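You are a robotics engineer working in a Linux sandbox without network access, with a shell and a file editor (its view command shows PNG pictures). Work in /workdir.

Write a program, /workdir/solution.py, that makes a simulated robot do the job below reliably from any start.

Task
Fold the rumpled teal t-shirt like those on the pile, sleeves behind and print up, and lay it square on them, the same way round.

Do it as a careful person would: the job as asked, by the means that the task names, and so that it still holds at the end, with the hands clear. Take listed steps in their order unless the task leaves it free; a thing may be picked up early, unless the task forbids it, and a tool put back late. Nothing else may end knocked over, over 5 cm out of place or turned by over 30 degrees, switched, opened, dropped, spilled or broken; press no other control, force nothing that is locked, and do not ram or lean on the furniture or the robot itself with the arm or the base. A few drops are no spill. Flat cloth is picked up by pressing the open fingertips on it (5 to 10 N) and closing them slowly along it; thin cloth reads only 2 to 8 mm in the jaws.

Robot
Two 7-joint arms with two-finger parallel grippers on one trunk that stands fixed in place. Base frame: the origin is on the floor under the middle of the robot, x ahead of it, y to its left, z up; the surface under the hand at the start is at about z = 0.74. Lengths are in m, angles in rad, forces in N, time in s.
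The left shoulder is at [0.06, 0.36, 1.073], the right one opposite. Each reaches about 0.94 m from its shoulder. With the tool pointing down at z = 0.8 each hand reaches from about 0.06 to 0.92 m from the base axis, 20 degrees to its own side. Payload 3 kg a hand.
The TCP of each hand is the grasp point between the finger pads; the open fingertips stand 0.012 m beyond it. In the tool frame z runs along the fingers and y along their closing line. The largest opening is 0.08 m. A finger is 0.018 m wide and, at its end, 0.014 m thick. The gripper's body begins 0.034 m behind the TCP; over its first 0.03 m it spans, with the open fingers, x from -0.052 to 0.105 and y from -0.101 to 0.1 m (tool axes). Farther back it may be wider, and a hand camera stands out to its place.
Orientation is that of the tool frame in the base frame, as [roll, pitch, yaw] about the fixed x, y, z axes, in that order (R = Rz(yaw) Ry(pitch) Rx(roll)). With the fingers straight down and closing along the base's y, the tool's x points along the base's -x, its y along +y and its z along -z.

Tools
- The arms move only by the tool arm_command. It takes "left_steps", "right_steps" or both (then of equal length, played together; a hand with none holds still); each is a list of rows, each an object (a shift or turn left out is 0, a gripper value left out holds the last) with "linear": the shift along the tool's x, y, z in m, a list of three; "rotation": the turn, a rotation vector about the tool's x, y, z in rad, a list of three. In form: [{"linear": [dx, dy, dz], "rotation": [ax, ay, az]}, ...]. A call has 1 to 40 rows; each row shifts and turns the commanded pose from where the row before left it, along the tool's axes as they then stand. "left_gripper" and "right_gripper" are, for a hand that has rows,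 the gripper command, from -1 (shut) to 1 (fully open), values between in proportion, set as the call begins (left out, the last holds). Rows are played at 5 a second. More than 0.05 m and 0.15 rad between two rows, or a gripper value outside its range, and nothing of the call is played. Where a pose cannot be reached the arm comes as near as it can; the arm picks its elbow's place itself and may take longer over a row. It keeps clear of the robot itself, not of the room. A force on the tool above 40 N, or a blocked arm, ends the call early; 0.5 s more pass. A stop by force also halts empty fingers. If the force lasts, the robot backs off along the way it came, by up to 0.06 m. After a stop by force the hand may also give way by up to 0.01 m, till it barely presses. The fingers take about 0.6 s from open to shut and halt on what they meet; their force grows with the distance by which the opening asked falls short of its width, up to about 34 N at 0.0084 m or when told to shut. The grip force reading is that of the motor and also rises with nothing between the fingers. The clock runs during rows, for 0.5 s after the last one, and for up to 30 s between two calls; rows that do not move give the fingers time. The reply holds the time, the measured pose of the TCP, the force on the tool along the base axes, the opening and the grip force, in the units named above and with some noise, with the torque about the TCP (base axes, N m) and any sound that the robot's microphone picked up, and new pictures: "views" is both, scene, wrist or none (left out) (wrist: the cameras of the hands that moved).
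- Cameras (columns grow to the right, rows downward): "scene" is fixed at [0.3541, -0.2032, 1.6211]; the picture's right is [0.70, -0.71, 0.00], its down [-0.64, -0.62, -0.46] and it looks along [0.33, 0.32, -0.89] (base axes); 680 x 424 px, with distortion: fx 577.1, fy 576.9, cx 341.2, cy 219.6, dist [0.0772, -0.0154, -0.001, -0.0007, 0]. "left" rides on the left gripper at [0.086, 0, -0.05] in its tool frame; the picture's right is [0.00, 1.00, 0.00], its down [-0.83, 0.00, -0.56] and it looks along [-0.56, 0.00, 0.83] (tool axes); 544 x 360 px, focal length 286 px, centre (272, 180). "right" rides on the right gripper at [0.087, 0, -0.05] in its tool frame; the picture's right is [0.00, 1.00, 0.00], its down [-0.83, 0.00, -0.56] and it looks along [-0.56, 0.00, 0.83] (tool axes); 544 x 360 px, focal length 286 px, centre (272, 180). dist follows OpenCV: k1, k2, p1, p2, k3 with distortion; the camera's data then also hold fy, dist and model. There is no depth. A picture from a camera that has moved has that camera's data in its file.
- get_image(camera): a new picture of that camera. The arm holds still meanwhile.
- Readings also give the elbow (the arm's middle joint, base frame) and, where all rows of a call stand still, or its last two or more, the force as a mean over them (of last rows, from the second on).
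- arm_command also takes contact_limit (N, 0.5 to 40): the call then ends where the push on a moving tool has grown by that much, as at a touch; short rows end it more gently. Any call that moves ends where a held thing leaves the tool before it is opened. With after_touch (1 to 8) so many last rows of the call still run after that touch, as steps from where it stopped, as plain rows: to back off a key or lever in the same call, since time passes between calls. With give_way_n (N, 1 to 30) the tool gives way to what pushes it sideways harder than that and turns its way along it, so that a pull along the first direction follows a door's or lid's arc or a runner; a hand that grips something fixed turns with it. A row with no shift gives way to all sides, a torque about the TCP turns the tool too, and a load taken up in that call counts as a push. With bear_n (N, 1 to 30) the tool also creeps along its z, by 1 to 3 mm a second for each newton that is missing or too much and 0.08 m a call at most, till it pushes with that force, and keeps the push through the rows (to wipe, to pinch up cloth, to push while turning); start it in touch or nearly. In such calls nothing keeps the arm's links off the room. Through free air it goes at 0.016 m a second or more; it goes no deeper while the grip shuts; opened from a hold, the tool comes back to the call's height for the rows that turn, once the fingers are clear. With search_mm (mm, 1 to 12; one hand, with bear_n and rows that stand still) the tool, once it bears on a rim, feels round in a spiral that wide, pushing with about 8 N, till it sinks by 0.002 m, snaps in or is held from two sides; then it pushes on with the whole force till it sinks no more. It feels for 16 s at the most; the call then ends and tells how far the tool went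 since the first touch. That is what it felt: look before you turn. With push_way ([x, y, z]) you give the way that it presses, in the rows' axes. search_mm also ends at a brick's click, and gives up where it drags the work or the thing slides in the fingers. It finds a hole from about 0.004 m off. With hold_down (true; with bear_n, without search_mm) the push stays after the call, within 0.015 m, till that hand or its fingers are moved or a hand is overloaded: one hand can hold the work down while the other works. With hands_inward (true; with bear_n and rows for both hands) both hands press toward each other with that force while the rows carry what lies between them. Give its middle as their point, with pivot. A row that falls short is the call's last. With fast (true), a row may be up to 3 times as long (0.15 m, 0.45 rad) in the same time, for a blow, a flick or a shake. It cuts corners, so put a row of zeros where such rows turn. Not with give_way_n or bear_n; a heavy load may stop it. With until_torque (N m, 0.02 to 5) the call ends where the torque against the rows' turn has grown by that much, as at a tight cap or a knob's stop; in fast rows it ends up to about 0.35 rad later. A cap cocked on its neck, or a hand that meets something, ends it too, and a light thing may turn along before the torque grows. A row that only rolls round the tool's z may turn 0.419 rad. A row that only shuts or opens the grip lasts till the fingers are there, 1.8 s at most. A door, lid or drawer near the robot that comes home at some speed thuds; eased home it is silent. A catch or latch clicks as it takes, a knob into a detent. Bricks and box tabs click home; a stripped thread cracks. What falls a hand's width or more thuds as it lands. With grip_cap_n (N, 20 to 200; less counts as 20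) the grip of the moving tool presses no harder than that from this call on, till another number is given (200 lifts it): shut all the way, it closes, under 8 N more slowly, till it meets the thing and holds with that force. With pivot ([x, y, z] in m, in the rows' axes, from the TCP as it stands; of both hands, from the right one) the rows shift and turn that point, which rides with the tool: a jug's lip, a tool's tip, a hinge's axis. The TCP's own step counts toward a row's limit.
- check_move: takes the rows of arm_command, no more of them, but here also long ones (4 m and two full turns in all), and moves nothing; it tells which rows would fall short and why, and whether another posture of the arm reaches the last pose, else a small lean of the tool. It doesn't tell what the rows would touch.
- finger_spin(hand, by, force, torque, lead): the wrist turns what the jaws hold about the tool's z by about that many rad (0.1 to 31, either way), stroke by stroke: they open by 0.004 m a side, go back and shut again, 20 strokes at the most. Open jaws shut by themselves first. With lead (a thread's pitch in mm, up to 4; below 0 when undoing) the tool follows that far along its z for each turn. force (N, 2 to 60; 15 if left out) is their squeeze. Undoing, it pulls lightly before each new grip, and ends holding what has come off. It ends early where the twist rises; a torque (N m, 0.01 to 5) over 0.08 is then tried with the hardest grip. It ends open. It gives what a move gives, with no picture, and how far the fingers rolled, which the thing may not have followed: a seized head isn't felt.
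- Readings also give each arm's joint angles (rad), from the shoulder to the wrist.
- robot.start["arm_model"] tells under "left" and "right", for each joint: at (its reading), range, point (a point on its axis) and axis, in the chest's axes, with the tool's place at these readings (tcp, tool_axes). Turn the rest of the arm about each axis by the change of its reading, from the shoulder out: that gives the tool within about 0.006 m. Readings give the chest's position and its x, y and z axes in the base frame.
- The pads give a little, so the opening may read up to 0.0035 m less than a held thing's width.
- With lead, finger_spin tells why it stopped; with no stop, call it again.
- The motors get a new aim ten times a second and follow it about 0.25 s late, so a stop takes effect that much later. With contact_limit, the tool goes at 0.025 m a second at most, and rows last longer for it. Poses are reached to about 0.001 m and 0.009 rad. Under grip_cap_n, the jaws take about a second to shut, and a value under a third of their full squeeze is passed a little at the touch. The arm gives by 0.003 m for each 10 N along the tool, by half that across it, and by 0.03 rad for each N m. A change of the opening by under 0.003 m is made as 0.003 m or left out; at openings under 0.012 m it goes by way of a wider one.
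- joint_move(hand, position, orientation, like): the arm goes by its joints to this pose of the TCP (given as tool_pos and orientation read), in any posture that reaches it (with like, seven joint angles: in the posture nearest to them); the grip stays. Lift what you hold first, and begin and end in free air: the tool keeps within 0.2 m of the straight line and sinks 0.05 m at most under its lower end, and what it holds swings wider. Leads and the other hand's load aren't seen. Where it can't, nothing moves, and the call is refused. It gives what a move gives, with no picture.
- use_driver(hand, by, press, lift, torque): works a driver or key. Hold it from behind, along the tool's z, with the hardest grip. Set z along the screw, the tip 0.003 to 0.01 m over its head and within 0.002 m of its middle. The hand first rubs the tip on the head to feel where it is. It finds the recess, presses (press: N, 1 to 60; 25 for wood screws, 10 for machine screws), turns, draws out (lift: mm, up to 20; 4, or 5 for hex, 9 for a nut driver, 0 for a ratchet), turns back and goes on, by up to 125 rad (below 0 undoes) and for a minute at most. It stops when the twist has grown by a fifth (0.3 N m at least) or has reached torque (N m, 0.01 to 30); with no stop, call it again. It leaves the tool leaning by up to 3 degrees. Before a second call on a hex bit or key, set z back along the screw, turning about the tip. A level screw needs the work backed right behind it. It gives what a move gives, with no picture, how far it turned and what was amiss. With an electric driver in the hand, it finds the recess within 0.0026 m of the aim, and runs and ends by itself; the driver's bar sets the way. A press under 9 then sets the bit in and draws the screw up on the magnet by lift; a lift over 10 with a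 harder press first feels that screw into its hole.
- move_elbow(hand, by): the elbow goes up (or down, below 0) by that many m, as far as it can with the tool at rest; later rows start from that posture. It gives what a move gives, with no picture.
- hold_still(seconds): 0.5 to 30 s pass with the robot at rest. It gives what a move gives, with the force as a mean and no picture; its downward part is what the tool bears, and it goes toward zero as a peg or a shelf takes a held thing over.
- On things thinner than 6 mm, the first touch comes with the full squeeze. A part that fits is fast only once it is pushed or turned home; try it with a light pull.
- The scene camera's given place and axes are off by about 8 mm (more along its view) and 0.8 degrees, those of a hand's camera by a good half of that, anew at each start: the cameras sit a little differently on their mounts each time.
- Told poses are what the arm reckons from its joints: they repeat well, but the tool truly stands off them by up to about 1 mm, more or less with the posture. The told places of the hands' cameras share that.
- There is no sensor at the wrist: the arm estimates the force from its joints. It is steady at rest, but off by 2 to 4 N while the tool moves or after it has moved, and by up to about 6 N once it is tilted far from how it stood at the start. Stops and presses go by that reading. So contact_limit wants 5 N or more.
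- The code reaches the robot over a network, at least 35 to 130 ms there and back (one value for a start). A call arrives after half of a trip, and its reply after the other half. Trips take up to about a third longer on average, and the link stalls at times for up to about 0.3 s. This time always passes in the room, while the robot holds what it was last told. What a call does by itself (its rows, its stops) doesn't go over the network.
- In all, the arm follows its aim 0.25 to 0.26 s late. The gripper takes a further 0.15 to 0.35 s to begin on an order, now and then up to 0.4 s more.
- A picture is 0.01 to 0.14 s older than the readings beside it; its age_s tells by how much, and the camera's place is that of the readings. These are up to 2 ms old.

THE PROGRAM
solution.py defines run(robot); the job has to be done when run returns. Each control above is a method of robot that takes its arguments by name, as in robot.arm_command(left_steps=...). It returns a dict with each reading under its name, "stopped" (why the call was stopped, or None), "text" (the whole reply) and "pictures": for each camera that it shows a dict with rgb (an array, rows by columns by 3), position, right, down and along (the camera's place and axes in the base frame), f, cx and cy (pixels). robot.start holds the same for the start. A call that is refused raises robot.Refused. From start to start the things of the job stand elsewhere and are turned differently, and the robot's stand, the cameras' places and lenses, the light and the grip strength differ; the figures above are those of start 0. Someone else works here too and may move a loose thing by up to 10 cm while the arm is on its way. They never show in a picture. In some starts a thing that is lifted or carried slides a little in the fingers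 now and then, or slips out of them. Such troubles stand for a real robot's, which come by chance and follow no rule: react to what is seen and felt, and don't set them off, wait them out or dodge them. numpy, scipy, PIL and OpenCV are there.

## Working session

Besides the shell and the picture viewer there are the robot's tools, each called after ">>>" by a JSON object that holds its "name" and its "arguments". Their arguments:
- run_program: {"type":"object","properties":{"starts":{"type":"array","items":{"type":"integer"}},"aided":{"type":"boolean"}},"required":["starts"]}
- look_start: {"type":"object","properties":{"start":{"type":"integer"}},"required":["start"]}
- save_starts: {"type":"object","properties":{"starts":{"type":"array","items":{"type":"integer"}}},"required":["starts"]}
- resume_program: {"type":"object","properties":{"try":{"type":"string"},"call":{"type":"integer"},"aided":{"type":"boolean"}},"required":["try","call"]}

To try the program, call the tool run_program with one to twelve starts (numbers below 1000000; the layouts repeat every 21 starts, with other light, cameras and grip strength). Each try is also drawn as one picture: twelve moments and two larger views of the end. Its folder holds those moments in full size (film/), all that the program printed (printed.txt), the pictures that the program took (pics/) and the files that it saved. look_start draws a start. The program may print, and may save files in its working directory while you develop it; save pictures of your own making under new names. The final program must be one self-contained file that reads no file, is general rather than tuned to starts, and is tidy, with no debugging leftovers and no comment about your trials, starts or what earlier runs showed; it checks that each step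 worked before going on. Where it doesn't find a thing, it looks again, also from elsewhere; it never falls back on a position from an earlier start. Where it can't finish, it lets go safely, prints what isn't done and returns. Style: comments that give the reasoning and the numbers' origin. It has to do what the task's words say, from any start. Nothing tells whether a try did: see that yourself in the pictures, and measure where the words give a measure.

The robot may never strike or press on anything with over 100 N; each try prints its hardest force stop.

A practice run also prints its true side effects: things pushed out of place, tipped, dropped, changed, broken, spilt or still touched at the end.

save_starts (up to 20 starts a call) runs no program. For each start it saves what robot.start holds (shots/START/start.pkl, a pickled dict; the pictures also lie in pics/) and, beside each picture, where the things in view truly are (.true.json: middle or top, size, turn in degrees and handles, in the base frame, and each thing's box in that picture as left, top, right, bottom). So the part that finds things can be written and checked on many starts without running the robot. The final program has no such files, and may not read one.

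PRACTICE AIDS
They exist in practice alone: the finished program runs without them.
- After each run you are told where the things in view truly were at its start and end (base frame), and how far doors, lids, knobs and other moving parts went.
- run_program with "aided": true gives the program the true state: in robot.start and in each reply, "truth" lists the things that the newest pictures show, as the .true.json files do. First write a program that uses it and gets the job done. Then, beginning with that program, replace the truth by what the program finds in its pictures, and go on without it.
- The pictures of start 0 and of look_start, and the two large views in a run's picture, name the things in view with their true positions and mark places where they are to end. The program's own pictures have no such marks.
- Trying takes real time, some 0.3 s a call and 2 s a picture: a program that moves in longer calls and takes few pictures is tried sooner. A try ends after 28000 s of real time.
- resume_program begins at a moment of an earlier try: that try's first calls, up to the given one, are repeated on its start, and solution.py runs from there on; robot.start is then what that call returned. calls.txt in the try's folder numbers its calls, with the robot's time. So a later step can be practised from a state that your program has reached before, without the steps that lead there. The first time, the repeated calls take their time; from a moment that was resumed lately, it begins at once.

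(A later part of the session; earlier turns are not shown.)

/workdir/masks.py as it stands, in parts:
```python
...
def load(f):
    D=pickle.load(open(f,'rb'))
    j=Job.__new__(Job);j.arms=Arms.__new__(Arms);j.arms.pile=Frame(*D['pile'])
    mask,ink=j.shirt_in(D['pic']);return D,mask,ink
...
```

```bash
cd /workdir/src; cat e_job.py
```

```text
# ---------------------------------------------------------------- the job

WIDTH = 0.18                 # of the folded shirt, like the pile's
FOLD_LINE = WIDTH / 2        # from the shirt's middle line
LOW = TABLE + 0.024          # height of a hand that lets go of cloth just above the table
INWARDS = {hand: -SIDE[hand] * np.pi / 2 for hand in HANDS}


def by_hand(a, b):
    """Give the point farther to the left to the left hand."""
    return dict(zip(HANDS, sorted((a, b), key=lambda p: -p[1])))


class Job:
    def __init__(self, robot):
        self.arms = Arms(robot)
        self.edge = None     # x of the table's near edge
        self.bench = None    # middle of the line along which the shirt's near side is laid
        self.tries = 0

    # -- looking

    def viewpoint(self, hand, target, distance, headings=(0, -0.4, -0.8, -1.2)):
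        """The reachable pose that looks most nearly straight down on a target."""
        poses = np.array([camera_pose(at(target, TABLE), heading * SIDE[hand], lean, distance)
                          for heading in headings for lean in (-0.45, -0.3, -0.15, 0, 0.15)])
        return poses[np.maximum(overreach(hand, poses), -0.005).argmin()]

    def survey(self):
        """Find the pile and the table's edge, and learn how the cameras sit."""
        arms = self.arms
        for x, y in ((0.46, 0.27), (0.55, 0.2), (0.42, 0.45)):
            arms.move([{hand: np.array([x, y * SIDE[hand], 1.28, 0, -0.35, 0]) for hand in HANDS}], jaws=0.08)
            pictures = [arms.picture(hand) for hand in HANDS]
            piles = [pile for picture in pictures[::-1] for pile in find_folded(picture, PILE_TOP - 0.005)]
            if piles:
                break
        else:
            raise Setback("no pile of folded shirts is in sight")
        arms.pile = piles[0]
        for hand in HANDS[::-1]:
            self.calibrate(hand)
        left = remounted(pictures[0], arms.mount_error["left"])
        # The floor is less than half as bright as the table.
        red = np.median(redraw(left, TABLE)[:, np.abs(MAP[0, :, 1] - y) < 0.2, 0], axis=1)
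        xs = MAP[:, 0, 0]
        self.edge = xs[(xs < 0.62) & (red < 0.5 * np.median(red[np.abs(xs - 0.7) < 0.1]))].max()
        self.choose_bench()

    def calibrate(self, hand):
        """Find a camera's error on its mount from the pile's print, seen in six different ways.

        Uncorrected it puts things up to 2 cm off, more than a pinch at an edge allows."""
        arms = self.arms
        mark = at(arms.pile.world((-PRINT_BELOW, 0)), PILE_TOP - 0.005)
        outwards = angle(mark - shoulder(hand))
        arms.move([{OTHER[hand]: parked(OTHER[hand])}])
        pictures, pixels = [], []
        for turn, right, down, wish in ((-0.9, 0.55, -0.3, 0.35), (-0.5, -0.55, 0.05, 0.5), (0, 0, 0.3, 0.6),
                                        (0.7, -0.55, -0.3, 0.3), (1.5, 0.55, 0.05, 0.55), (2.6, 0, -0.35, 0.45)):
            ways = sorted(itertools.product(np.arange(0.25, 0.7, 0.05), (-0.45, -0.2, 0, 0.2, 0.4)),
                          key=lambda w: abs(w[0] - wish) + 0.1 * abs(w[1]))
            poses = np.array([camera_pose(mark, outwards - SIDE[hand] * turn, lean, distance,
                                          (right * SIDE[hand], down)) for distance, lean in ways])
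            free = ((overreach(hand, poses) < -0.005) & (poses[:, 2] > 0.93) & (poses[:, 0] > 0.36)
                    & (arm_gaps(*[poses if h == hand else parked(h)[None] for h in HANDS]).ravel() > 0.1))
            if not free.any():
                continue
            arms.move([{hand: poses[free.argmax()]}])
            picture = arms.raw_picture(hand)
            marks = [m for m in print_marks(redraw(picture, mark[2])) if np.linalg.norm(m - mark[:2]) < 0.05]
            if marks:
                pictures.append(picture)
                pixels.append(project(picture, at(marks[0], mark[2])))

        def misfit(x):
            seen = [project(remounted(p, x[:6]), mark + x[6:]) - pixel for p, pixel in zip(pictures, pixels)]
            # Pixels are good to 0.5; the mounts to 4 mm and 0.4 degrees along each axis.
            return np.r_[np.ravel(seen) / 0.5, x / np.repeat([0.004, 0.007, 0.05], 3)]

        fit = least_squares(misfit, np.zeros(9), loss="soft_l1", f_scale=2, x_scale=0.005)
        arms.mount_error[hand] = fit.x[:6]
        note("cal", hand, len(pixels), fit.fun.round(1), (mark + fit.x[6:]).round(4))

    def choose_bench(self):
        """Work along the table's near edge, as nearly in front of the robot as the pile allows."""
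        pile_left = self.arms.pile.world(FOLDED)[:, 1].max()
        y = max(0.06, pile_left + LENGTH / 2 + 0.09)
        # Tool down, a hand works well no nearer than 0.33 m to its shoulder.
        room = np.sqrt(max(0.33 ** 2 - (y + LENGTH / 2 - shoulder("left")[1]) ** 2, 0))
        self.bench = np.array([max(self.edge + 0.035, shoulder("left")[0] + room), y])

    def shirt_in(self, picture, z=TABLE + 0.003):
        """Masks of the shirt and of its print, without the pile."""
        cloth, ink = cloth_and_print(redraw(picture, z))
        eye = picture["position"]
        for level in (z, PILE_TOP):
            cloth &= self.arms.pile.beyond(eye[:2] + (MAP - eye[:2]) * (eye[2] - level) / (eye[2] - z),
                                           PILE_SIZE) > 0.016
        found = regions(ndimage.binary_opening(cloth, iterations=2), 0.004)
        if not found:
            raise Setback("the shirt is not in sight")
        return found[0], found[0] & ink

    def look(self, target=None, z=TABLE + 0.003):
        """With the hands clear, look at the pile again and at the shirt."""
        arms = self.arms
        target = self.bench + [0.16, 0] if target is None else target
        views = {"left": self.viewpoint("left", target, 0.54),
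                 "right": self.viewpoint("right", arms.pile.origin - [0, 0.1], 0.42)}
        if arm_gaps(views["left"][None], views["right"][None]) < 0.06:
            views["right"] = parked("right")
        arms.move([views], jaws=0.08)
        for pile in find_folded(arms.picture("right"), PILE_TOP - 0.005):
            if np.linalg.norm(pile.origin - arms.pile.origin) < 0.13:
                arms.pile = pile
                break
        return self.shirt_in(arms.picture("left"), z)

    # -- spreading the shirt out

    def pinch_corner(self, mask, directions):
        """Pinch the slimmest corner that stands out in one of the directions. Returns the hand."""
        points, choices = MAP[mask], []
        for a in directions:
            point = tip(points, way(a))
            bulk = np.mean(np.linalg.norm(points - point, axis=1) < 0.04) * len(points) * CELL ** 2
            if point[0] < self.edge + 0.015 or self.arms.pile.beyond(point, PILE_SIZE) < 0.05:
                continue
            for hand in HANDS:
                if self.arms.choose({hand: (at(point, TABLE), a)}, 0.8, True)[1] == 0:
                    choices.append((bulk + 0.0005 * (hand == "right"), hand, point, a))
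                    break
        if not choices:
            raise Setback("no corner of the shirt can be reached")
        choices.sort(key=lambda c: c[0])
        _, hand, point, a = choices[3 * self.tries % len(choices)]  # another one for each new try
        self.tries += 1
        self.arms.move([{OTHER[hand]: parked(OTHER[hand])}])
        self.arms.pinch({hand: (point, a)}, swing=0.8, clear=0.1)
        return hand

    def pinch_lowest(self, holder):
        """Let the shirt hang from one hand, trail it out, and pinch its far end with the other."""
        arms, free, side = self.arms, OTHER[holder], SIDE[holder]
        spot = np.array([max(self.bench[0] + 0.1, self.edge + 0.13), self.bench[1] - 0.05])
        # It hangs 0.55 m long at most; the hand ends far enough off to drag its end straight.
        top = at(spot - [0, 0.1 * side], TABLE + 0.56)
        while arms.choose({holder: (top, INWARDS[holder] / 2)})[1] > 0:
            top[1] += 0.02 * side
        path = [arms.place(holder) + [0, 0, 0.18], top, at(top + [0, 0.47 * side, 0], TABLE + 0.2)]
        stages = [arms.choose({holder: (point, INWARDS[holder] / 2)})[0] for point in path]
        stages[0][free] = parked(free)
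        arms.move(stages)
        arms.move([{free: self.viewpoint(free, [top[0] + 0.02, top[1] - 0.03 * side], 0.38)}], jaws=0.08)
        points = MAP[self.shirt_in(arms.picture(free))[0]]
        arms.pinch({free: (tip(points, [0, -side]), INWARDS[free] * 0.8)})
        return free

    def lay(self, span, x):
        """Stretch the held shirt to span, let it hang, and drag it flat towards the robot up to x."""
        arms = self.arms
        drop = FOLD_LINE + SLEEVE_TIP[1]

        def pair(ahead, height, apart):
            return {hand: np.array([ahead, self.bench[1] + SIDE[hand] * apart / 2, height]) for hand in HANDS}

        # Its lower end touches down 8 cm too far out, so that the last stretch smooths it.
        far = x + drop + 0.08
        while arms.choose({h: (p, arms.pose(h)[3]) for h, p in pair(far, TABLE + drop, span).items()})[1] > 0:
            far -= 0.01
        apart = min(span - 0.02, np.linalg.norm(arms.place("left") - arms.place("right")))
        rise = max(arms.place(hand)[2] for hand in HANDS)
        lifted = {hand: at(arms.place(hand), max(rise, TABLE + 0.12)) for hand in HANDS}
        arms.move(arms.through([lifted, pair(far - 0.03, TABLE + drop + 0.05, apart)]))
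        arms.move([{hand: arms.shifted(hand, [0, SIDE[hand] * (span - apart) / 2, 0]) for hand in HANDS}],
                  step=0.005, contact_limit=8)
        span = np.linalg.norm(arms.place("left") - arms.place("right"))
        note("span", apart, span, arms.reading["left_wrist_force"], arms.reading["right_wrist_force"])
        arms.move(arms.through([pair(far, TABLE + drop + 0.02, span), pair(far - 0.08, TABLE + drop - 0.06, span),
                                pair(x + 0.08, TABLE + 0.07, span), pair(x, LOW, span)]))

    def shake_out(self, mask, laid):
        """Get hold of a hem corner and the opposite sleeve, and lay the shirt down by them.

        Whatever is held, the end that hangs lowest is a corner; the end that hangs lowest from
        that corner lies diagonally opposite. A laid shirt shows a corner at its far side."""
        if laid:
            holder = self.pinch_corner(mask, [0])
        else:
            first = self.pinch_corner(mask, np.arange(0, 2 * np.pi, np.pi / 12))
            holder = self.pinch_lowest(first)
            self.arms.release([first], opening=0.08, rise=0.05)
        self.pinch_lowest(holder)
        self.lay(0.495, self.bench[0] + 0.01)
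        self.arms.release(HANDS)

    def turn_over(self, mask, neck, tuck):
        """Lift the far side by hem corner and shoulder, and lay the shirt down turned over.

        The shoulder is held on the fold line, so its sleeve comes to lie on top and the other
        side falls open. With tuck, the hem corner is then folded in over the same line. Both
        grips are at seams: elsewhere the fingers may take only the upper of the two layers."""
        arms = self.arms
        corner = hem_corner(mask, neck)
        grips = by_hand(corner, neck.world((0.403, FOLD_LINE)))
        line = angle(grips["left"] - grips["right"]) - np.pi / 2
        arms.pinch({hand: (grips[hand], line + INWARDS[hand]) for hand in HANDS})
        self.lay(0.397, self.bench[0])
        if tuck:
            hem_hand = "left" if grips["left"] is corner else "right"
            pivot = arms.place(OTHER[hem_hand])[:2]
            held = arms.place(hem_hand)[:2] - pivot
            slant = np.arcsin((HALF_WIDTH - 0.011 - FOLD_LINE) / np.linalg.norm(held))
            self.fold(pivot, across(way(angle(held) - SIDE[hem_hand] * slant)), LOW)
        arms.release(HANDS)

    def near_fold(self, mask, shirt):
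        """How far off the middle line the near side lies at hem and shoulder, or None if askew."""
        along, aside = shirt.local(rim(mask)).T
        edge = (aside < 0) & (along > 0.03) & (along < 0.38)
        line = np.polyfit(along[edge], aside[edge], 1)
        ends, bulge = np.polyval(line, [0, 0.42]), np.abs(np.polyval(line, along[edge]) - aside[edge]).max()
        note("near", ends, bulge)
        return ends if np.abs(ends + FOLD_LINE).max() < 0.022 and bulge < 0.015 else None

    def spread(self):
        """Get the shirt flat on its print, with its near side folded in."""
        last = None
        for _ in range(14):
            mask, ink = self.look()
            # A flat neck fits within 4.5 mm, other outlines by 5 mm at best. A shirt that has
            # just been turned over is known to show its neck, if a little bent.
            neck = last and find_neck(mask, 0.005 if last == "shaken" else 0.008)
            shirt = neck and flat_side(mask, neck)
            print_up = area(ink) > 0.0002
            note("fit", last, bool(neck), bool(shirt), area(ink), area(mask))
            if shirt and last == "tucked" and not print_up:
                ends = self.near_fold(mask, shirt)
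                if ends is not None:
                    return mask, neck, shirt, ends
            if neck:
                # The near sleeve can hide the whole print, so only a print that is seen counts.
                tuck = bool(shirt) and print_up
                self.turn_over(mask, neck, tuck)
                last = "tucked" if tuck else "turned"
            else:
                self.shake_out(mask, laid=last == "shaken")
                last = "shaken"
        raise Setback("the shirt would not lie flat")

    # -- folding

    def fold(self, line, normal, height, arch=0.7):
        """Carry what the hands hold over a line in an arch, to its mirror image."""
        arms = self.arms
        held = {hand: arms.place(hand) for hand in arms.holding}
        out = {hand: (p[:2] - line) @ normal for hand, p in held.items()}
        stages = [{hand: at(p[:2] - normal * out[hand] * (1 - np.cos(a)),
                            p[2] + (height - p[2]) * a / np.pi + arch * abs(out[hand]) * np.sin(a))
                   for hand, p in held.items()} for a in np.linspace(0, np.pi, 6)[1:]]
        arms.move(arms.through(stages), step=0.03)

    def fold_far_side(self, mask, neck, shirt, ends):
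        """Fold flank and sleeve in, to the pile's width from the near fold."""
        hem, top = shirt.world([(0, ends[0] + WIDTH), (0.42, ends[1] + WIDTH)])
        points = MAP[mask]
        sleeve = tip(points[shirt.local(points)[:, 0] > 0.24], shirt.aside)
        for short in np.arange(0, 0.05, 0.01):  # take the sleeve farther in if its tip is out of reach
            grips = by_hand(hem_corner(mask, neck), sleeve - short * shirt.aside)
            line = angle(grips["left"] - grips["right"]) - np.pi / 2
            wishes = {hand: (at(grips[hand], TABLE), line + INWARDS[hand]) for hand in HANDS}
            if self.arms.choose(wishes, 0.8, True)[1] <= 0:
                break
        self.arms.pinch(wishes, swing=0.8)
        self.fold(hem, across(unit(top - hem)), LOW + 0.004)
        self.arms.release(HANDS)

    def fold_in_half(self, strip, size, both=True):
        """Fold the collar end over onto the hem, which brings the print up."""
        arms = self.arms
        crease = strip.world((-0.008, 0))  # the hem is to end under the sloping shoulders
        if both:
            corners = [strip.world((size[0] / 2 - 0.045, side * (size[1] / 2 - 0.024))) for side in (1, -1)]

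            def fault(grips):
                return sum(arms.choose({hand: (at(p - travel * strip.along, TABLE), strip.heading + np.pi / 2)
                                        for hand, p in grips.items()}, 0.4, True)[1] for travel in (0, 0.35))

            grips = min((dict(zip(HANDS, c)) for c in (corners, corners[::-1])),
                        key=lambda g: fault(g) + 0.002 * (g["left"] - g["right"]) @ strip.aside)
        else:
            middle = strip.world((size[0] / 2 - 0.04, 0))
            hand = "left" if strip.origin[1] > 0 else "right"
            grips = {hand: middle}
            arms.move([{OTHER[hand]: parked(OTHER[hand])}])
        wishes = {hand: (at(p, TABLE + 0.001), strip.heading + np.pi / 2) for hand, p in grips.items()}
        if both:
            poses = arms.choose(wishes, 0.4, True)[0]
            arms.move([{hand: poses[hand] + [0, 0.14 * SIDE[hand], 0.14, 0, 0, 0] for hand in HANDS}])
        arms.pinch(wishes, swing=0.4 * both, opening=0.036)
        self.fold(crease, strip.along, LOW + 0.012, arch=0.8)
        arms.release(grips)
        arms.move([{hand: arms.shifted(hand, [0, 0.12 * SIDE[hand], 0.05]) for hand in grips}])

    def stack(self, packet, size, level=TABLE, opening=0.05, inset=0.015, press=0.003):
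        """Lift the folded shirt by the middle of its fold, and drag it flat onto the pile."""
        arms = self.arms
        grip = at(packet.world((inset - size[0] / 2, 0)), level + press)
        hand = "right" if arms.choose({"right": (grip, packet.heading + INWARDS["right"])}, 0, True, [0])[1] == 0 else "left"
        arms.move([{OTHER[hand]: parked(OTHER[hand])}])
        arms.pinch({hand: (grip, packet.heading + INWARDS[hand])}, swing=0, opening=opening, flips=[0])
        hang = size[0] - inset
        arms.move(arms.through([{hand: at(grip[:2] + ahead * hang * packet.along, level + up)}
                                for ahead, up in ((0.1, 0.09), (0.4, 0.18), (0.8, hang + 0.09))], swing=0), step=0.03)
        note("hanging", arms.reading[hand + "_width"])
        end = inset - size[0] / 2
        heading = usual(hand, arms.pile.heading + INWARDS[hand])
        path = [(hang + 0.05, hang + 0.04), (hang + 0.04, hang - 0.015), (hang, hang - 0.03), (0.07, 0.07), (0, 0.028)]
        stages = [arms.choose({hand: (at(arms.pile.world((end + ahead, 0)), PILE_TOP + up), heading)}, 0)[0]
                  for ahead, up in path]
        arms.move(stages[:1], step=0.03)
        self.peek(OTHER[hand])
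        arms.move(stages[1:], step=0.02)
        arms.release([hand], opening=opening)

    def peek(self, hand):
        pass

    def put_down(self):
        """After a setback, lay whatever is still held in the middle of the bench and let go."""
        arms = self.arms
        for hand in sorted(arms.holding, key=lambda h: arms.place(h)[2]):
            if len(arms.holding) == 1 and arms.place(hand)[2] > TABLE + 0.08:
                spot = self.bench + [0.2, 0]
                arms.move([{OTHER[hand]: parked(OTHER[hand])}])
                arms.move(arms.through([{hand: at(spot, max(arms.place(hand)[2], TABLE + 0.4))},
                                        {hand: at(spot + [0, 0.1 * SIDE[hand]], TABLE + 0.1)}]))
            arms.release([hand], opening=0.06, rise=0.04)
        arms.set_jaws(HANDS, 0.06)
        arms.move([{hand: arms.shifted(hand, [0, 0, max(0, 0.92 - arms.place(hand)[2])]) for hand in HANDS}])
```

```bash
cd /workdir/src; cat z_dev.py x1.py x2.py mk.sh; cat ../t2.py ../fake.py ../seq.py; ls ../runs
```

```text
import pickle,time,os,sys,traceback
np.set_printoptions(precision=3,suppress=True,linewidth=220)
def note(*a):
    with open('log.txt','a') as f: print(*[round(float(x),4) if isinstance(x,(float,np.floating)) else x for x in a],file=f)
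class Tap:
    def __init__(s,r): s.r=r;s.start=r.start;s.n=0;s.Refused=r.Refused;s.truth=None;s.t=0;s.cap=300
    def arm_command(s,**k):
        if s.t>s.cap and not s.job.arms.holding and 'spread' in [f.name for f in traceback.extract_stack()]: raise RuntimeError('cap')
        t=time.time();L=s.r.arm_command(**k);s.n+=1;s.t=L['time_s']
        who=[f.name for f in traceback.extract_stack() if f.name not in('arm_command','command','move','run','<module>')][-2:]
        note(s.n,'t=%.1f'%L['time_s'],'/'.join(who),*[x for h in HANDS if h+'_steps' in k for x in (h[0].upper(),np.array(L[h+'_tool_pos']),'w%.1f'%(1000*L[h+'_width']),'g%.0f'%L[h+'_finger_force'],'fz%.0f'%L[h+'_wrist_force'][2])],(L['stopped'] or '')[:110],'r%.0f'%(time.time()-t))
        return L
    def get_image(s,**k):
        L=s.r.get_image(**k);s.n+=1;s.truth=L.get('truth');return L
_pic=Arms.picture
def picture(s,hand):
    p=_pic(s,hand);st=[f.name for f in traceback.extract_stack()]
    name=[n for n in st if n not in('look','picture','<listcomp>')][-1]
    c=s.job.bench+[0.16,0] if s.job.bench is not None else (0.6,0.1)
    if hand=='right' and 'look' in st: c=s.pile.origin
    s.file='%03d_%s_%s.pkl'%(s.robot.n,name,hand[0]);s.D={'pic':p,'truth':s.robot.truth,'centre':c,'marks':[],'pile':s.pile and (s.pile.origin,s.pile.heading)}
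    pickle.dump(s.D,open(s.file,'wb'));return p
Arms.picture=picture
_pinch=Arms.pinch
def pinch(s,wishes,*a,**k):
    if hasattr(s,'D'): s.D['marks']+=[w[0] for w in wishes.values()];pickle.dump(s.D,open(s.file,'wb'))
    try: return _pinch(s,wishes,*a,**k)
    finally: note('   pose',*[s.pose(h)[3:] for h in wishes])
Arms.pinch=pinch
def begin(robot):
    job=Job(Tap(robot));job.arms.job=job.arms.robot.job=job;note(os.getcwd());return job
def peek(job,hand):
    job.arms.robot.get_image(camera='scene')
Job.peek=peek
def top_view(job,tag):
    arms=job.arms
    arms.move([{'left':parked('left'),'right':job.viewpoint('right',arms.pile.origin,0.42)}],jaws=0.08)
    p=arms.picture('right');F=find_folded(p,PILE_TOP+0.012)
    note('top',tag,[(arms.pile.local(f.origin),wrap(f.heading-arms.pile.heading)) for f in F])
    T=[t for t in arms.robot.truth or [] if t['name']=='teal t-shirt']
    for t in T: note('truth',{k:v for k,v in t.items() if k!='box'})
    arms.robot.get_image(camera='scene')
    return F
def halve(job,toward,both):
    for k in range(3):
        mask,ink=job.look()
        strip,size,fill=rectangle(mask,toward);note('strip',size,fill,area(ink))
        try:
            job.fold_in_half(strip,size,both);break
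        except Setback as e:
            note('SETBACK',e);job.put_down()
    mask,ink=job.look(z=TABLE+0.012)
    packet,size,fill=rectangle(mask,-strip.along);note('packet',size,fill,area(ink))
    return packet,size
def run(robot):
    job=begin(robot);st=int(os.getcwd().split('start')[1].split('_')[0])
    try:
        if robot.start['time_s']>0:
            job.survey();pickle.dump((job.arms.pile.origin,job.arms.pile.heading,job.arms.mount_error,job.edge,job.bench),open('/workdir/state_%d.pkl'%st,'wb'))
            packet,size=halve(job,np.array([0,1.]),True)
            job.stack(packet,size);top_view(job,0)
            return
        v=[2,10,12,6,17,18,0,9,3,7,11,1].index(st)
        job.survey();note('edge',job.edge,'bench',job.bench)
        pickle.dump((job.arms.pile.origin,job.arms.pile.heading,job.arms.mount_error,job.edge,job.bench),open('state.pkl','wb'))
        for i in range(4):
            try:
                S=job.spread();break
            except Setback as e:
                note('SETBACK',e);job.put_down()
        job.fold_far_side(*S)
        packet,size=halve(job,S[2].along,v%2==0)
        job.stack(packet,size,**[dict(),dict(opening=0.07,inset=0.025),dict(opening=0.036,inset=0.012,press=0.002)][v%3]);top_view(job,0)
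    except Exception:
        note(traceback.format_exc())
def snap(job): job.arms.robot.get_image(camera='scene')
def top_view(job,tag):
    arms=job.arms
    arms.move([{'left':parked('left'),'right':job.viewpoint('right',arms.pile.origin,0.42)}],jaws=0.08)
    p=arms.picture('right');F=find_folded(p,PILE_TOP+0.012)
    note('top',tag,[(arms.pile.local(f.origin),wrap(f.heading-arms.pile.heading)) for f in F])
    snap(job)
    return F
def restore(job,st):
    f='/workdir/state_%d.pkl'%st
    if not os.path.exists(f):
        job.survey();pickle.dump((job.arms.pile.origin,job.arms.pile.heading,job.arms.mount_error,job.edge,job.bench),open(f,'wb'))
    o,h,job.arms.mount_error,job.edge,job.bench=pickle.load(open(f,'rb'));job.arms.pile=Frame(o,h)
def end_of(mask,frame,aside):
    along,side=frame.local(MAP[mask]).T
    return along[np.abs(side-aside)<0.008].max()
def pair(job,frame,ahead,z,half,swing=0):
    return job.arms.choose({h:(at(frame.world((ahead,SIDE[h]*half)),z),usual(h,frame.heading+INWARDS[h])) for h in HANDS},swing)[0]
def grab(job,wishes,**k):
    arms=job.arms
    poses,fault=arms.choose(wishes,0,True,k.get('flips',(0,np.pi)));note('fault',fault)
    arms.move([{hand: poses[hand] + [0, 0.14 * SIDE[hand], 0.14, 0, 0, 0] for hand in HANDS}])
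    arms.pinch(wishes,swing=0,**k)
def let_go(job,forward,opening=0.03):
    arms=job.arms;arms.holding=set();arms.set_jaws(HANDS,opening)
    arms.move([{h:arms.shifted(h,at(d*forward,u)) for h in HANDS} for d,u in ((0.035,0.004),(0.06,0.07))],step=0.02)
    arms.move([{hand: arms.shifted(hand, [0, 0.12 * SIDE[hand], 0.05]) for hand in HANDS}])
def halve(job,toward,over=0.0):
    arms=job.arms
    mask,ink=job.look();strip,size,fill=rectangle(mask,toward);note('strip',size,fill,area(ink))
    half=size[1]/2-0.018
    G={h:strip.world((end_of(mask,strip,-SIDE[h]*half)-0.013,-SIDE[h]*half)) for h in HANDS}
    grab(job,{h:(at(p,TABLE+0.001),strip.heading+np.pi/2) for h,p in G.items()})
    job.fold(strip.world((over,0)),strip.along,LOW+0.008,arch=0.8);snap(job)
    let_go(job,-strip.along)
    return -strip.along
def carry(job,toward):
    arms=job.arms
    mask,ink=job.look(z=TABLE+0.010);P,size,fill=rectangle(mask,toward);note('packet',size,fill,area(ink))
    half=size[1]/2-0.018
    ends={h:end_of(mask,P,SIDE[h]*half) for h in HANDS};note(ends)
    ahead=np.mean(list(ends.values()))-0.022
    grab(job,{h:(at(P.world((ahead,SIDE[h]*half)),TABLE+0.002),P.heading+INWARDS[h]) for h in HANDS},opening=0.04,flips=[0])
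    hang=ahead+size[0]/2
    arms.move([pair(job,P,ahead-b*hang,TABLE+u,half) for b,u in ((0.05,0.07),(0.25,0.15),(0.7,hang+0.09))],step=0.03);snap(job)
    Q=arms.pile;start=Q.world((-size[0]/2-0.04,0));p0=P.world((ahead-0.7*hang,0));turn=wrap(Q.heading-P.heading)
    arms.move([pair(job,Frame(p0+t*(start-p0),P.heading+t*turn),0,TABLE+hang+0.09,half) for t in (0.25,0.5,0.75,1)],step=0.03);snap(job)
    arms.move([pair(job,Q,a,PILE_TOP+u,half) for a,u in ((-size[0]/2-0.03,hang-0.01),(-size[0]/2+0.01,hang-0.03),(ahead-0.07,0.07),(ahead,0.028))],step=0.02);snap(job)
    let_go(job,Q.along,0.04)
def run(robot):
    job=begin(robot);st=int(os.getcwd().split('start')[1].split('_')[0]);job.arms.robot.cap=9999
    try:
        restore(job,st)
        t=halve(job,np.array([0,-1.]))
        carry(job,t);top_view(job,0)
    except Exception:
        note(traceback.format_exc())
#!/bin/bash
cd /workdir/src; cat a_head.py b_vision.py c_arm.py d_arms.py e_job.py "$@" > ../solution.py
exec(open('/workdir/fake.py').read().split("run(Fake(")[0])
R=Fake(int(sys.argv[1]),[]);job=begin(R);job.survey();arms=job.arms
_mv=Arms.move
def mv(s,stages,*a,**k):
    prev={h:s.pose(h) for h in HANDS};worst=[9,-9]
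    for g in stages:
        nx={h:g.get(h,prev[h]) for h in HANDS}
        for t in np.linspace(0,1,6):
            P={h:prev[h]+t*(nx[h]-prev[h]) for h in HANDS}
            worst=[min(worst[0],arm_gaps(P['left'][None],P['right'][None])[0,0]),max(worst[1],*[overreach(h,P[h]) for h in HANDS])]
        prev=nx
    note('      gap/over',np.array(worst),*[prev[h][3:] for h in HANDS]);return _mv(s,stages,*a,**k)
Arms.move=mv
c=job.bench+[0.11,0];note('=====')
for along in (1,-1):
    note('=====',along)
    strip=Frame(c,along*(np.pi/2+0.13));packet=Frame(strip.world((-0.11,0)),strip.heading+np.pi)
    ms=[strip.beyond(MAP,np.array([0.435,0.18]))<0,packet.beyond(MAP,np.array([0.22,0.18]))<0]
    job.shirt_in=lambda *a:(lambda m:(m,m&False))(ms.pop(0))
    try: carry(job,halve(job,strip.along))
    except Setback as e: note('SETBACK',e);arms.holding.clear()
os.system('sed -n "/=====/,\$p" log.txt | cut -c1-190')
"""dry run: kinematic fake robot, pictures re-rendered from a flat map"""
import sys,os,pickle,glob,time
os.makedirs('/tmp/fk',exist_ok=True);os.chdir('/tmp/fk');os.system('rm -f *')
exec(open('/workdir/solution.py').read())
class Fake:
    class Refused(Exception): pass
    def __init__(s,st,seq):
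        s.start=pickle.load(open('/workdir/shots/%d/start.pkl'%st,'rb'));s.L=dict(s.start);s.seq=seq;s.k=0
        s.base=[pickle.load(open('/workdir/runs/006_start%d/%s.pkl'%(st,n),'rb')) for n in ('sr','sl')]
        s.start['truth']=s.base[0]['truth']+s.base[1]['truth']
    def arm_command(s,**k):
        L=s.L=dict(s.L);L['stopped']=None
        for h in HANDS:
            p=np.array(L[h+'_tool_pos']);R=Rotation.from_euler('xyz',L[h+'_orientation'])
            assert len(k.get(h+'_steps',[]))<=40
            for r in k.get(h+'_steps',[]):
                assert np.linalg.norm(r['linear'])<=0.05 and np.linalg.norm(r.get('rotation',[0]))<=0.15
                p=p+R.apply(r['linear']);R=R*Rotation.from_rotvec(r.get('rotation',[0,0,0]))
            L[h+'_tool_pos']=p;L[h+'_orientation']=R.as_euler('xyz')
            if h+'_gripper' in k: L[h+'_width']=max(0.003,(k[h+'_gripper']+1)*0.04)
        L['time_s']+=0.5+0.2*max(len(k.get(h+'_steps',[])) for h in HANDS);return L
    def get_image(s,camera):
        if camera=='scene': return {}
        R=Rotation.from_euler('xyz',s.L[camera+'_orientation']);p=dict(position=np.array(s.L[camera+'_tool_pos'])+R.apply([0.086,0,-0.05]),right=R.apply([0,1,0]),down=R.apply(unit([-0.83,0,-0.56])),along=R.apply(unit([-0.56,0,0.83])),f=286,cx=272,cy=180)
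        v,u=np.mgrid[:360,:544];d=p['along']+((u-272)/286)[...,None]*p['right']+((v-180)/286)[...,None]*p['down']
        P=p['position']+d*((0.777-p['position'][2])/np.minimum(d[...,2],-1e-3))[...,None]
        ims=[cv2.remap(b['pic']['rgb'],*np.moveaxis(project(b['pic'],P).astype('f4'),-1,0),1) for b in s.base]
        p['rgb']=np.where(ims[0].any(-1,keepdims=True)&(P[...,1:2]<0.15),ims[0],ims[1]);return {'pictures':{camera:p}}
run(Fake(int(sys.argv[1]),[]));os.system('cut -c1-200 log.txt|head -%s'%sys.argv[2])
import sys,glob,os,pickle
os.chdir('/workdir')
for f in 'a_head b_vision'.split(): exec(open('src/%s.py'%f).read())
# seq.py runno scale glob [starts]: one row per start of the overview pictures
no,sc,pat=sys.argv[1],float(sys.argv[2]),sys.argv[3];only=sys.argv[4:]
rows=[]
for d in sorted(glob.glob('runs/%s_*'%no),key=lambda s:int(s.split('start')[1].split('_')[0])):
    if only and d.split('start')[1] not in only: continue
    row=[]
    for f in sorted(sum([glob.glob(d+'/'+p+'.pkl') for p in pat.split(',')],[])):
        D=pickle.load(open(f,'rb'));c=D['centre'];r=CELL/sc;n=int(0.23/r);m=int(0.3/r)
        X,Y=np.meshgrid(c[0]-0.02-r*np.arange(-n,n),c[1]-r*np.arange(-m,m),indexing='ij')
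        uv=project(D['pic'],np.stack([X,Y,np.full_like(X,0.744)],-1)).astype('f4')
        im=cv2.remap(D['pic']['rgb'],uv[...,0],uv[...,1],cv2.INTER_LINEAR)[...,::-1]
        im=np.ascontiguousarray((255*(im/255.)**0.65).astype('u1'))
        px=lambda q:(int(m+(c[1]-q[1])/r),int(n+(c[0]-0.02-q[0])/r))
        for t in D.get('truth') or []:
            if t['name']=='teal t-shirt':
                for i,q in enumerate(t['own_corners']+[t['neck']]): cv2.circle(im,px(q),2,[(0,0,255),(0,128,255),(255,0,255),(255,0,0),(255,255,255)][i],-1)
        for q in D['marks']: cv2.drawMarker(im,px(q),(0,255,255),cv2.MARKER_CROSS,7)
        cv2.putText(im,d[14:]+'/'+os.path.basename(f)[:7],(3,12),0,0.4,(0,0,0),1);row.append(im)
    if row: rows.append(row)
per=max(1,1980//rows[0][0].shape[1]);Z=np.zeros_like(rows[0][0])
if max(map(len,rows))*2<=per: rows=[sum([r+[Z]*(max(map(len,rows))-len(r)) for r in rows],[])];per-=per%1
rows=[r[i:i+per] for r in rows for i in range(0,len(r),per)];n=max(map(len,rows))
cv2.imwrite('m.png',np.vstack([np.hstack(r+[Z]*(n-len(r))) for r in rows]))
002_start1
003_start0
004_start0
005_start10
005_start12
005_start2
006_start0
006_start1
006_start13
006_start14
006_start16
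006_start2
006_start3
006_start4
006_start5
006_start6
006_start7
006_start8
007_start10
007_start12
007_start17
007_start18
007_start2
007_start6
008_start12
009_start10
009_start12
009_start17
009_start18
009_start2
009_start6
010_start0
010_start1
010_start10
010_start11
010_start12
010_start17
010_start18
010_start2
010_start3
010_start6
010_start7
010_start9
011_start0
011_start1
011_start10
011_start11
011_start12
011_start17
011_start18
011_start2
011_start3
011_start6
011_start7
011_start9
012_start0
012_start1
012_start10
012_start11
012_start12
012_start17
012_start18
012_start2
012_start3
012_start6
012_start7
012_start9
```

View /workdir/start0/pics/000_scene.png

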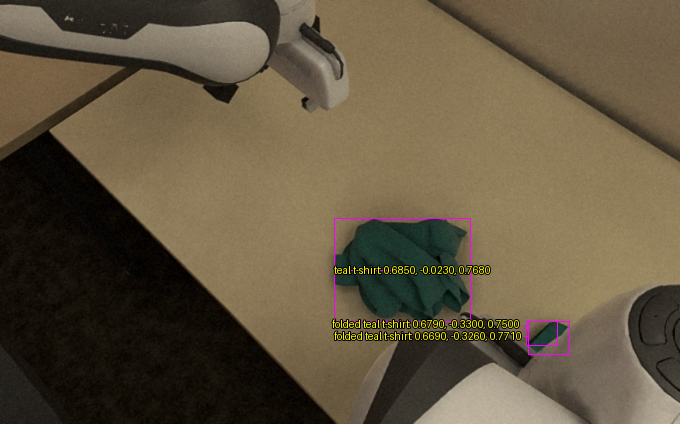

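```bash
cd /workdir; python3 seq.py 012 1.0 '*_l' 0 12 17; ls runs/012_start12; cat shots/3/*scene*.true.json 2>/dev/null | head -80; ls shots/3 shots/3/*
```

```text
002_survey_l.pkl
003_survey_r.pkl
025_spread_r.pkl
026_spread_l.pkl
033_pinch_lowest_r.pkl
044_spread_r.pkl
045_spread_l.pkl
052_pinch_lowest_r.pkl
060_pinch_lowest_l.pkl
070_spread_r.pkl
071_spread_l.pkl
081_spread_r.pkl
082_spread_l.pkl
092_spread_r.pkl
093_spread_l.pkl
104_spread_r.pkl
105_spread_l.pkl
113_halve_r.pkl
114_halve_l.pkl
124_halve_r.pkl
125_halve_l.pkl
137_top_view_r.pkl
calls.txt
film
film.png
log.txt
pics
printed.txt
solution.py
state.pkl
shots/3/start.pkl

shots/3:
pics
start.pkl

shots/3/pics:
000_left.json
000_left.png
000_left.true.json
000_right.json
000_right.png
000_right.true.json
000_scene.json
000_scene.png
000_scene.true.json
```

View /workdir/m.png

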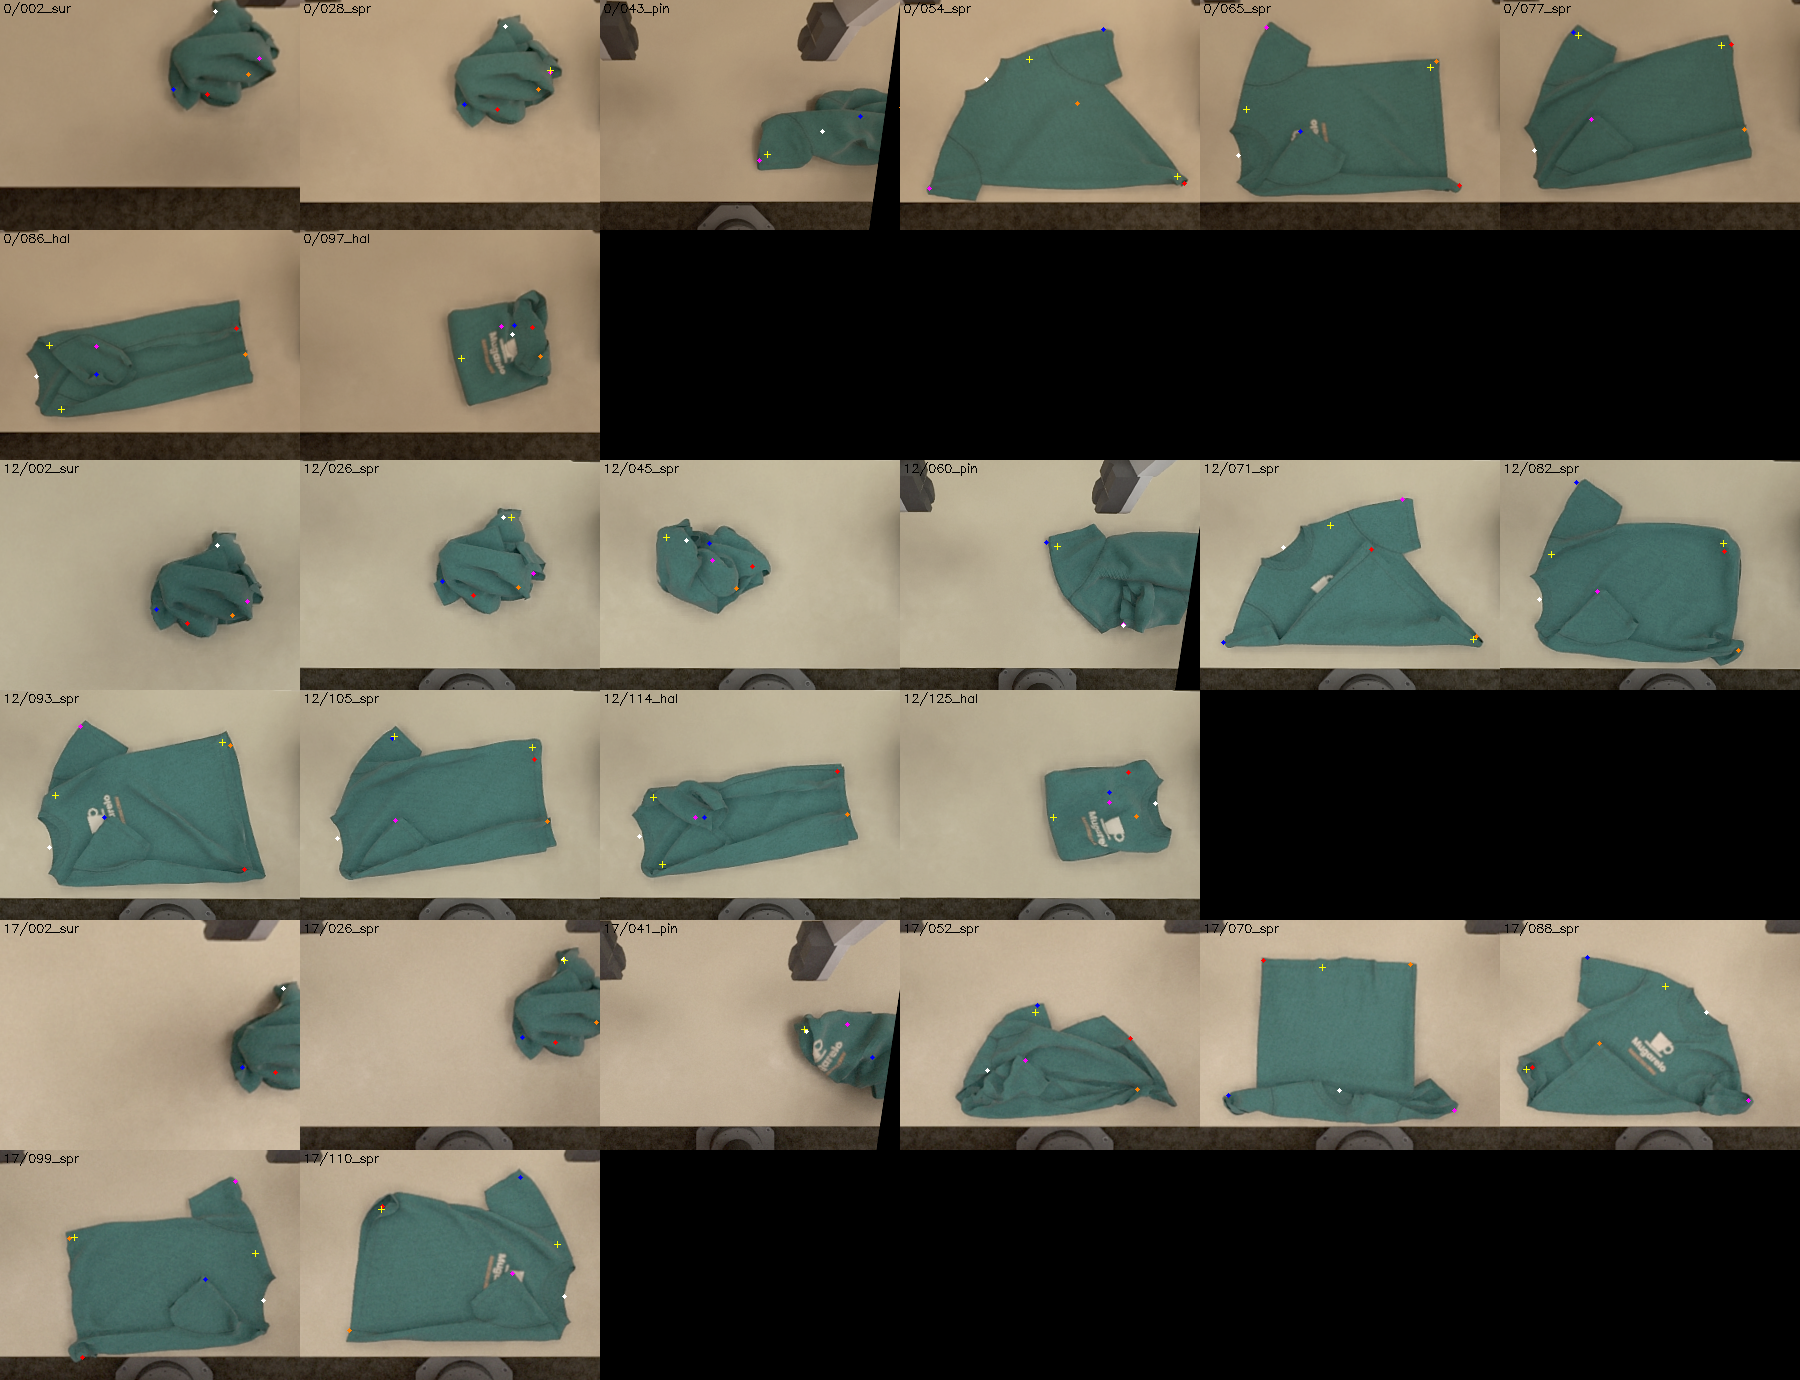

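View /workdir/runs/012_start12/film.png

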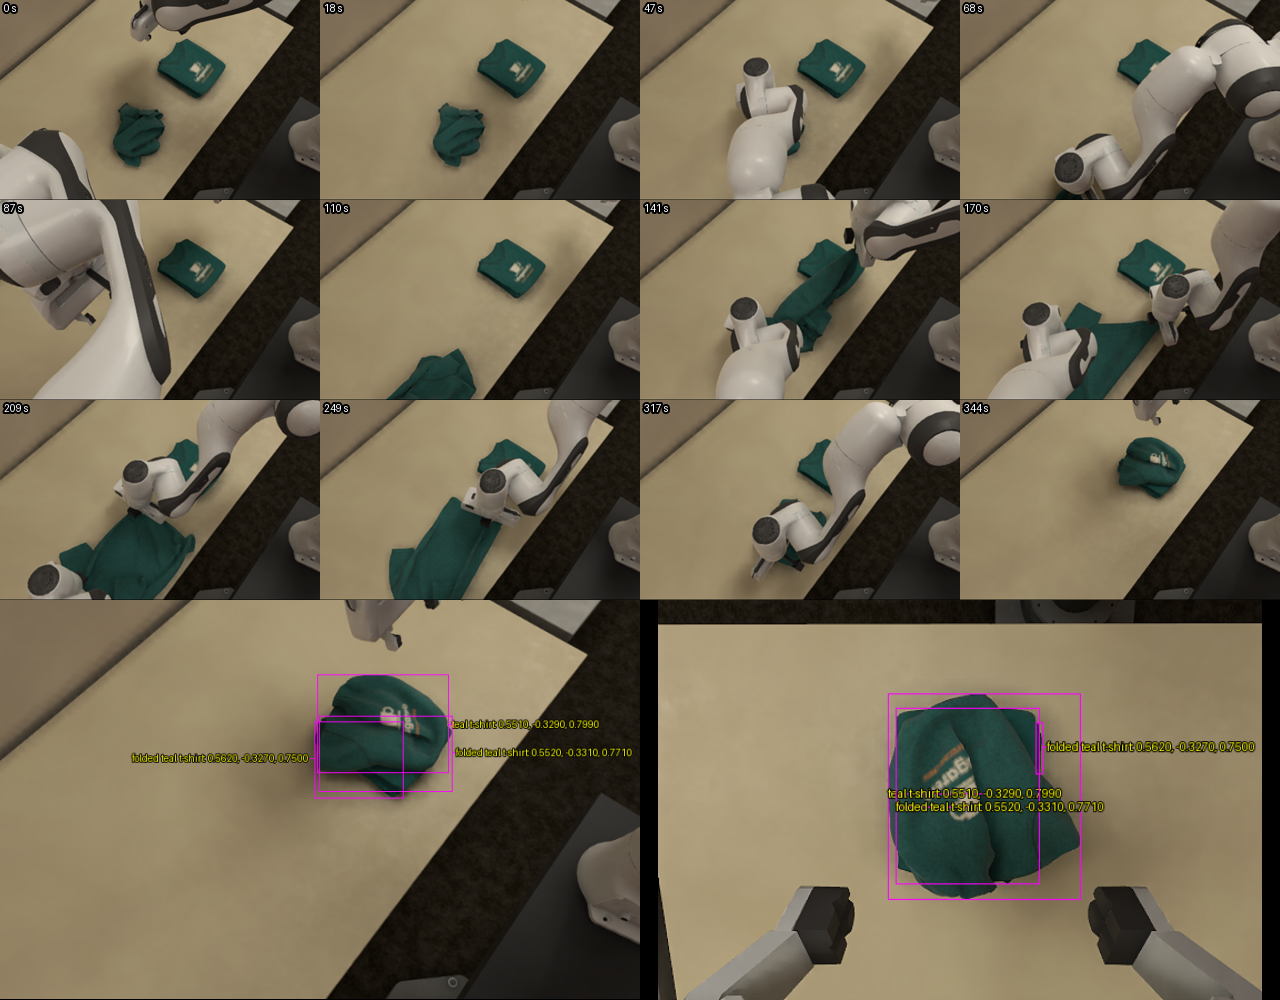

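```bash
cd /workdir; python3 -c "
import json
for t in json.load(open('shots/3/pics/000_scene.true.json')): print(t)
"; tail -40 runs/012_start12/log.txt | cut -c1-200; tail -5 runs/012_start12/printed.txt; sed -n 108,118p runs/012_start12/calls.txt | cut -c1-200
```

```text
time_s
things
100 t=249.2 turn_over/fold L [0.383 0.271 0.764] w3.1 g34 fz1 R [ 0.488 -0.111  0.763] w3.1 g34 fz4  r23
101 t=251.0 release/set_jaws L [0.383 0.272 0.763] w30.2 g0 fz1 R [ 0.487 -0.112  0.763] w30.0 g0 fz3  r15
102 t=252.3 turn_over/release L [0.383 0.271 0.833] w30.2 g0 fz0 R [ 0.487 -0.113  0.833] w30.0 g0 fz0  r6
103 t=256.9 spread/look L [0.521 0.072 1.192] w79.9 g0 fz0 R [ 0.543 -0.433  1.074] w79.9 g0 fz2  r5
fit tucked True True 0.0 0.0975
near [-0.072 -0.07 ] 0.003
106 t=263.0 pinch/pinch L [0.662 0.187 0.756] w30.2 g0 fz9 R [ 0.638 -0.091  0.755] w30.5 g0 fz3  r11
107 t=266.4 pinch/set_jaws L [0.663 0.187 0.757] w12.7 g0 fz10 R [ 0.638 -0.09   0.755] w11.0 g0 fz4  r28
108 t=272.2 pinch/set_jaws L [0.662 0.187 0.757] w3.1 g7 fz10 R [ 0.638 -0.091  0.755] w3.8 g34 fz4  r41
   pose [-1.648  0.002  0.004] [1.498 0.001 0.002]
109 t=276.2 fold_far_side/fold L [0.482 0.163 0.768] w2.9 g7 fz2 R [ 0.581 -0.098  0.77 ] w3.8 g34 fz2  r32
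110 t=277.6 release/set_jaws L [0.482 0.163 0.768] w30.0 g0 fz2 R [ 0.581 -0.098  0.77 ] w30.0 g0 fz2  r11
111 t=278.7 fold_far_side/release L [0.482 0.163 0.838] w30.0 g0 fz1 R [ 0.58  -0.098  0.84 ] w30.0 g0 fz2  r9
112 t=282.3 halve/look L [0.521 0.074 1.192] w79.7 g0 fz0 R [ 0.545 -0.433  1.073] w79.9 g0 fz1  r5
strip [0.438 0.184] 0.8976 0.0
115 t=286.6 halve/fold_in_half L [0.541 0.407 0.896] w79.7 g0 fz-1 R [0.4   0.106 0.894] w79.9 g0 fz1  r3
116 t=289.1 pinch/pinch L [0.542 0.269 0.759] w36.2 g0 fz10 R [0.404 0.247 0.759] w36.0 g1 fz8  r10
117 t=292.0 pinch/set_jaws L [0.543 0.268 0.759] w13.0 g1 fz10 R [0.405 0.247 0.759] w3.1 g24 fz9  r25
118 t=297.8 pinch/set_jaws L [0.543 0.268 0.759] w1.9 g34 fz11 R [0.404 0.248 0.759] w4.1 g4 fz9  r49
   pose [ 0.15  -0.491 -0.077] [0.142 0.199 0.033]
119 t=302.9 fold_in_half/fold L [ 0.595 -0.092  0.774] w1.9 g34 fz1 R [ 0.459 -0.113  0.778] w3.8 g4 fz2  r41
120 t=304.3 release/set_jaws L [ 0.595 -0.092  0.773] w30.0 g0 fz0 R [ 0.46  -0.113  0.778] w30.0 g0 fz2  r12
121 t=305.4 fold_in_half/release L [ 0.595 -0.092  0.844] w30.0 g0 fz0 R [ 0.46  -0.113  0.848] w30.0 g0 fz0  r8
122 t=306.9 halve/fold_in_half L [0.595 0.027 0.893] w30.0 g0 fz-0 R [ 0.46  -0.233  0.898] w30.0 g0 fz1  r10
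123 t=309.7 halve/look L [0.521 0.073 1.192] w79.9 g0 fz2 R [ 0.546 -0.431  1.074] w79.9 g0 fz-0  r2
packet [0.236 0.183] 0.874 0.003
126 t=313.3 _run_code/stack L [0.419 0.559 1.059] w79.9 g0 fz1  r3
127 t=317.5 pinch/pinch R [0.496 0.066 0.756] w35.8 g0 fz10  r10
128 t=318.7 pinch/set_jaws R [0.497 0.065 0.756] w13.7 g3 fz9  r10
129 t=324.5 pinch/set_jaws R [0.497 0.066 0.756] w5.5 g7 fz11  r49
   pose [ 0.128  0.001 -0.009]
130 t=327.7 _run_code/stack R [ 0.52  -0.114  1.051] w5.0 g6 fz1  r27
hanging 0.005
131 t=331.4 _run_code/stack R [ 0.716 -0.333  1.046] w5.0 g6 fz1  r25
133 t=336.4 _run_code/stack R [ 0.444 -0.334  0.81 ] w5.0 g6 fz3  r35
134 t=338.0 release/set_jaws R [ 0.444 -0.333  0.81 ] w36.0 g0 fz2  r10
135 t=339.5 stack/release R [ 0.443 -0.333  0.88 ] w36.0 g0 fz-1  r7
136 t=343.6 _run_code/top_view L [0.42  0.561 1.061] w79.9 g0 fz2 R [ 0.545 -0.335  1.072] w79.9 g0 fz0  r3
top 0 []
truth {'name': 'teal t-shirt', 'centre': [0.551, -0.329, 0.799], 'corners': [[0.433, -0.309, 0.796], [0.476, -0.41, 0.794], [0.658, -0.369, 0.804], [0.596, -0.189, 0.767]], 'top_z': 0.83, 'own_corners
108 272.2 s arm_command
109 276.2 s arm_command
110 277.6 s arm_command
111 278.7 s arm_command
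112 282.3 s arm_command
113 282.4 s get_image
114 282.6 s get_image
115 286.6 s arm_command
116 289.1 s arm_command
117 292.0 s arm_command
118 297.8 s arm_command
```

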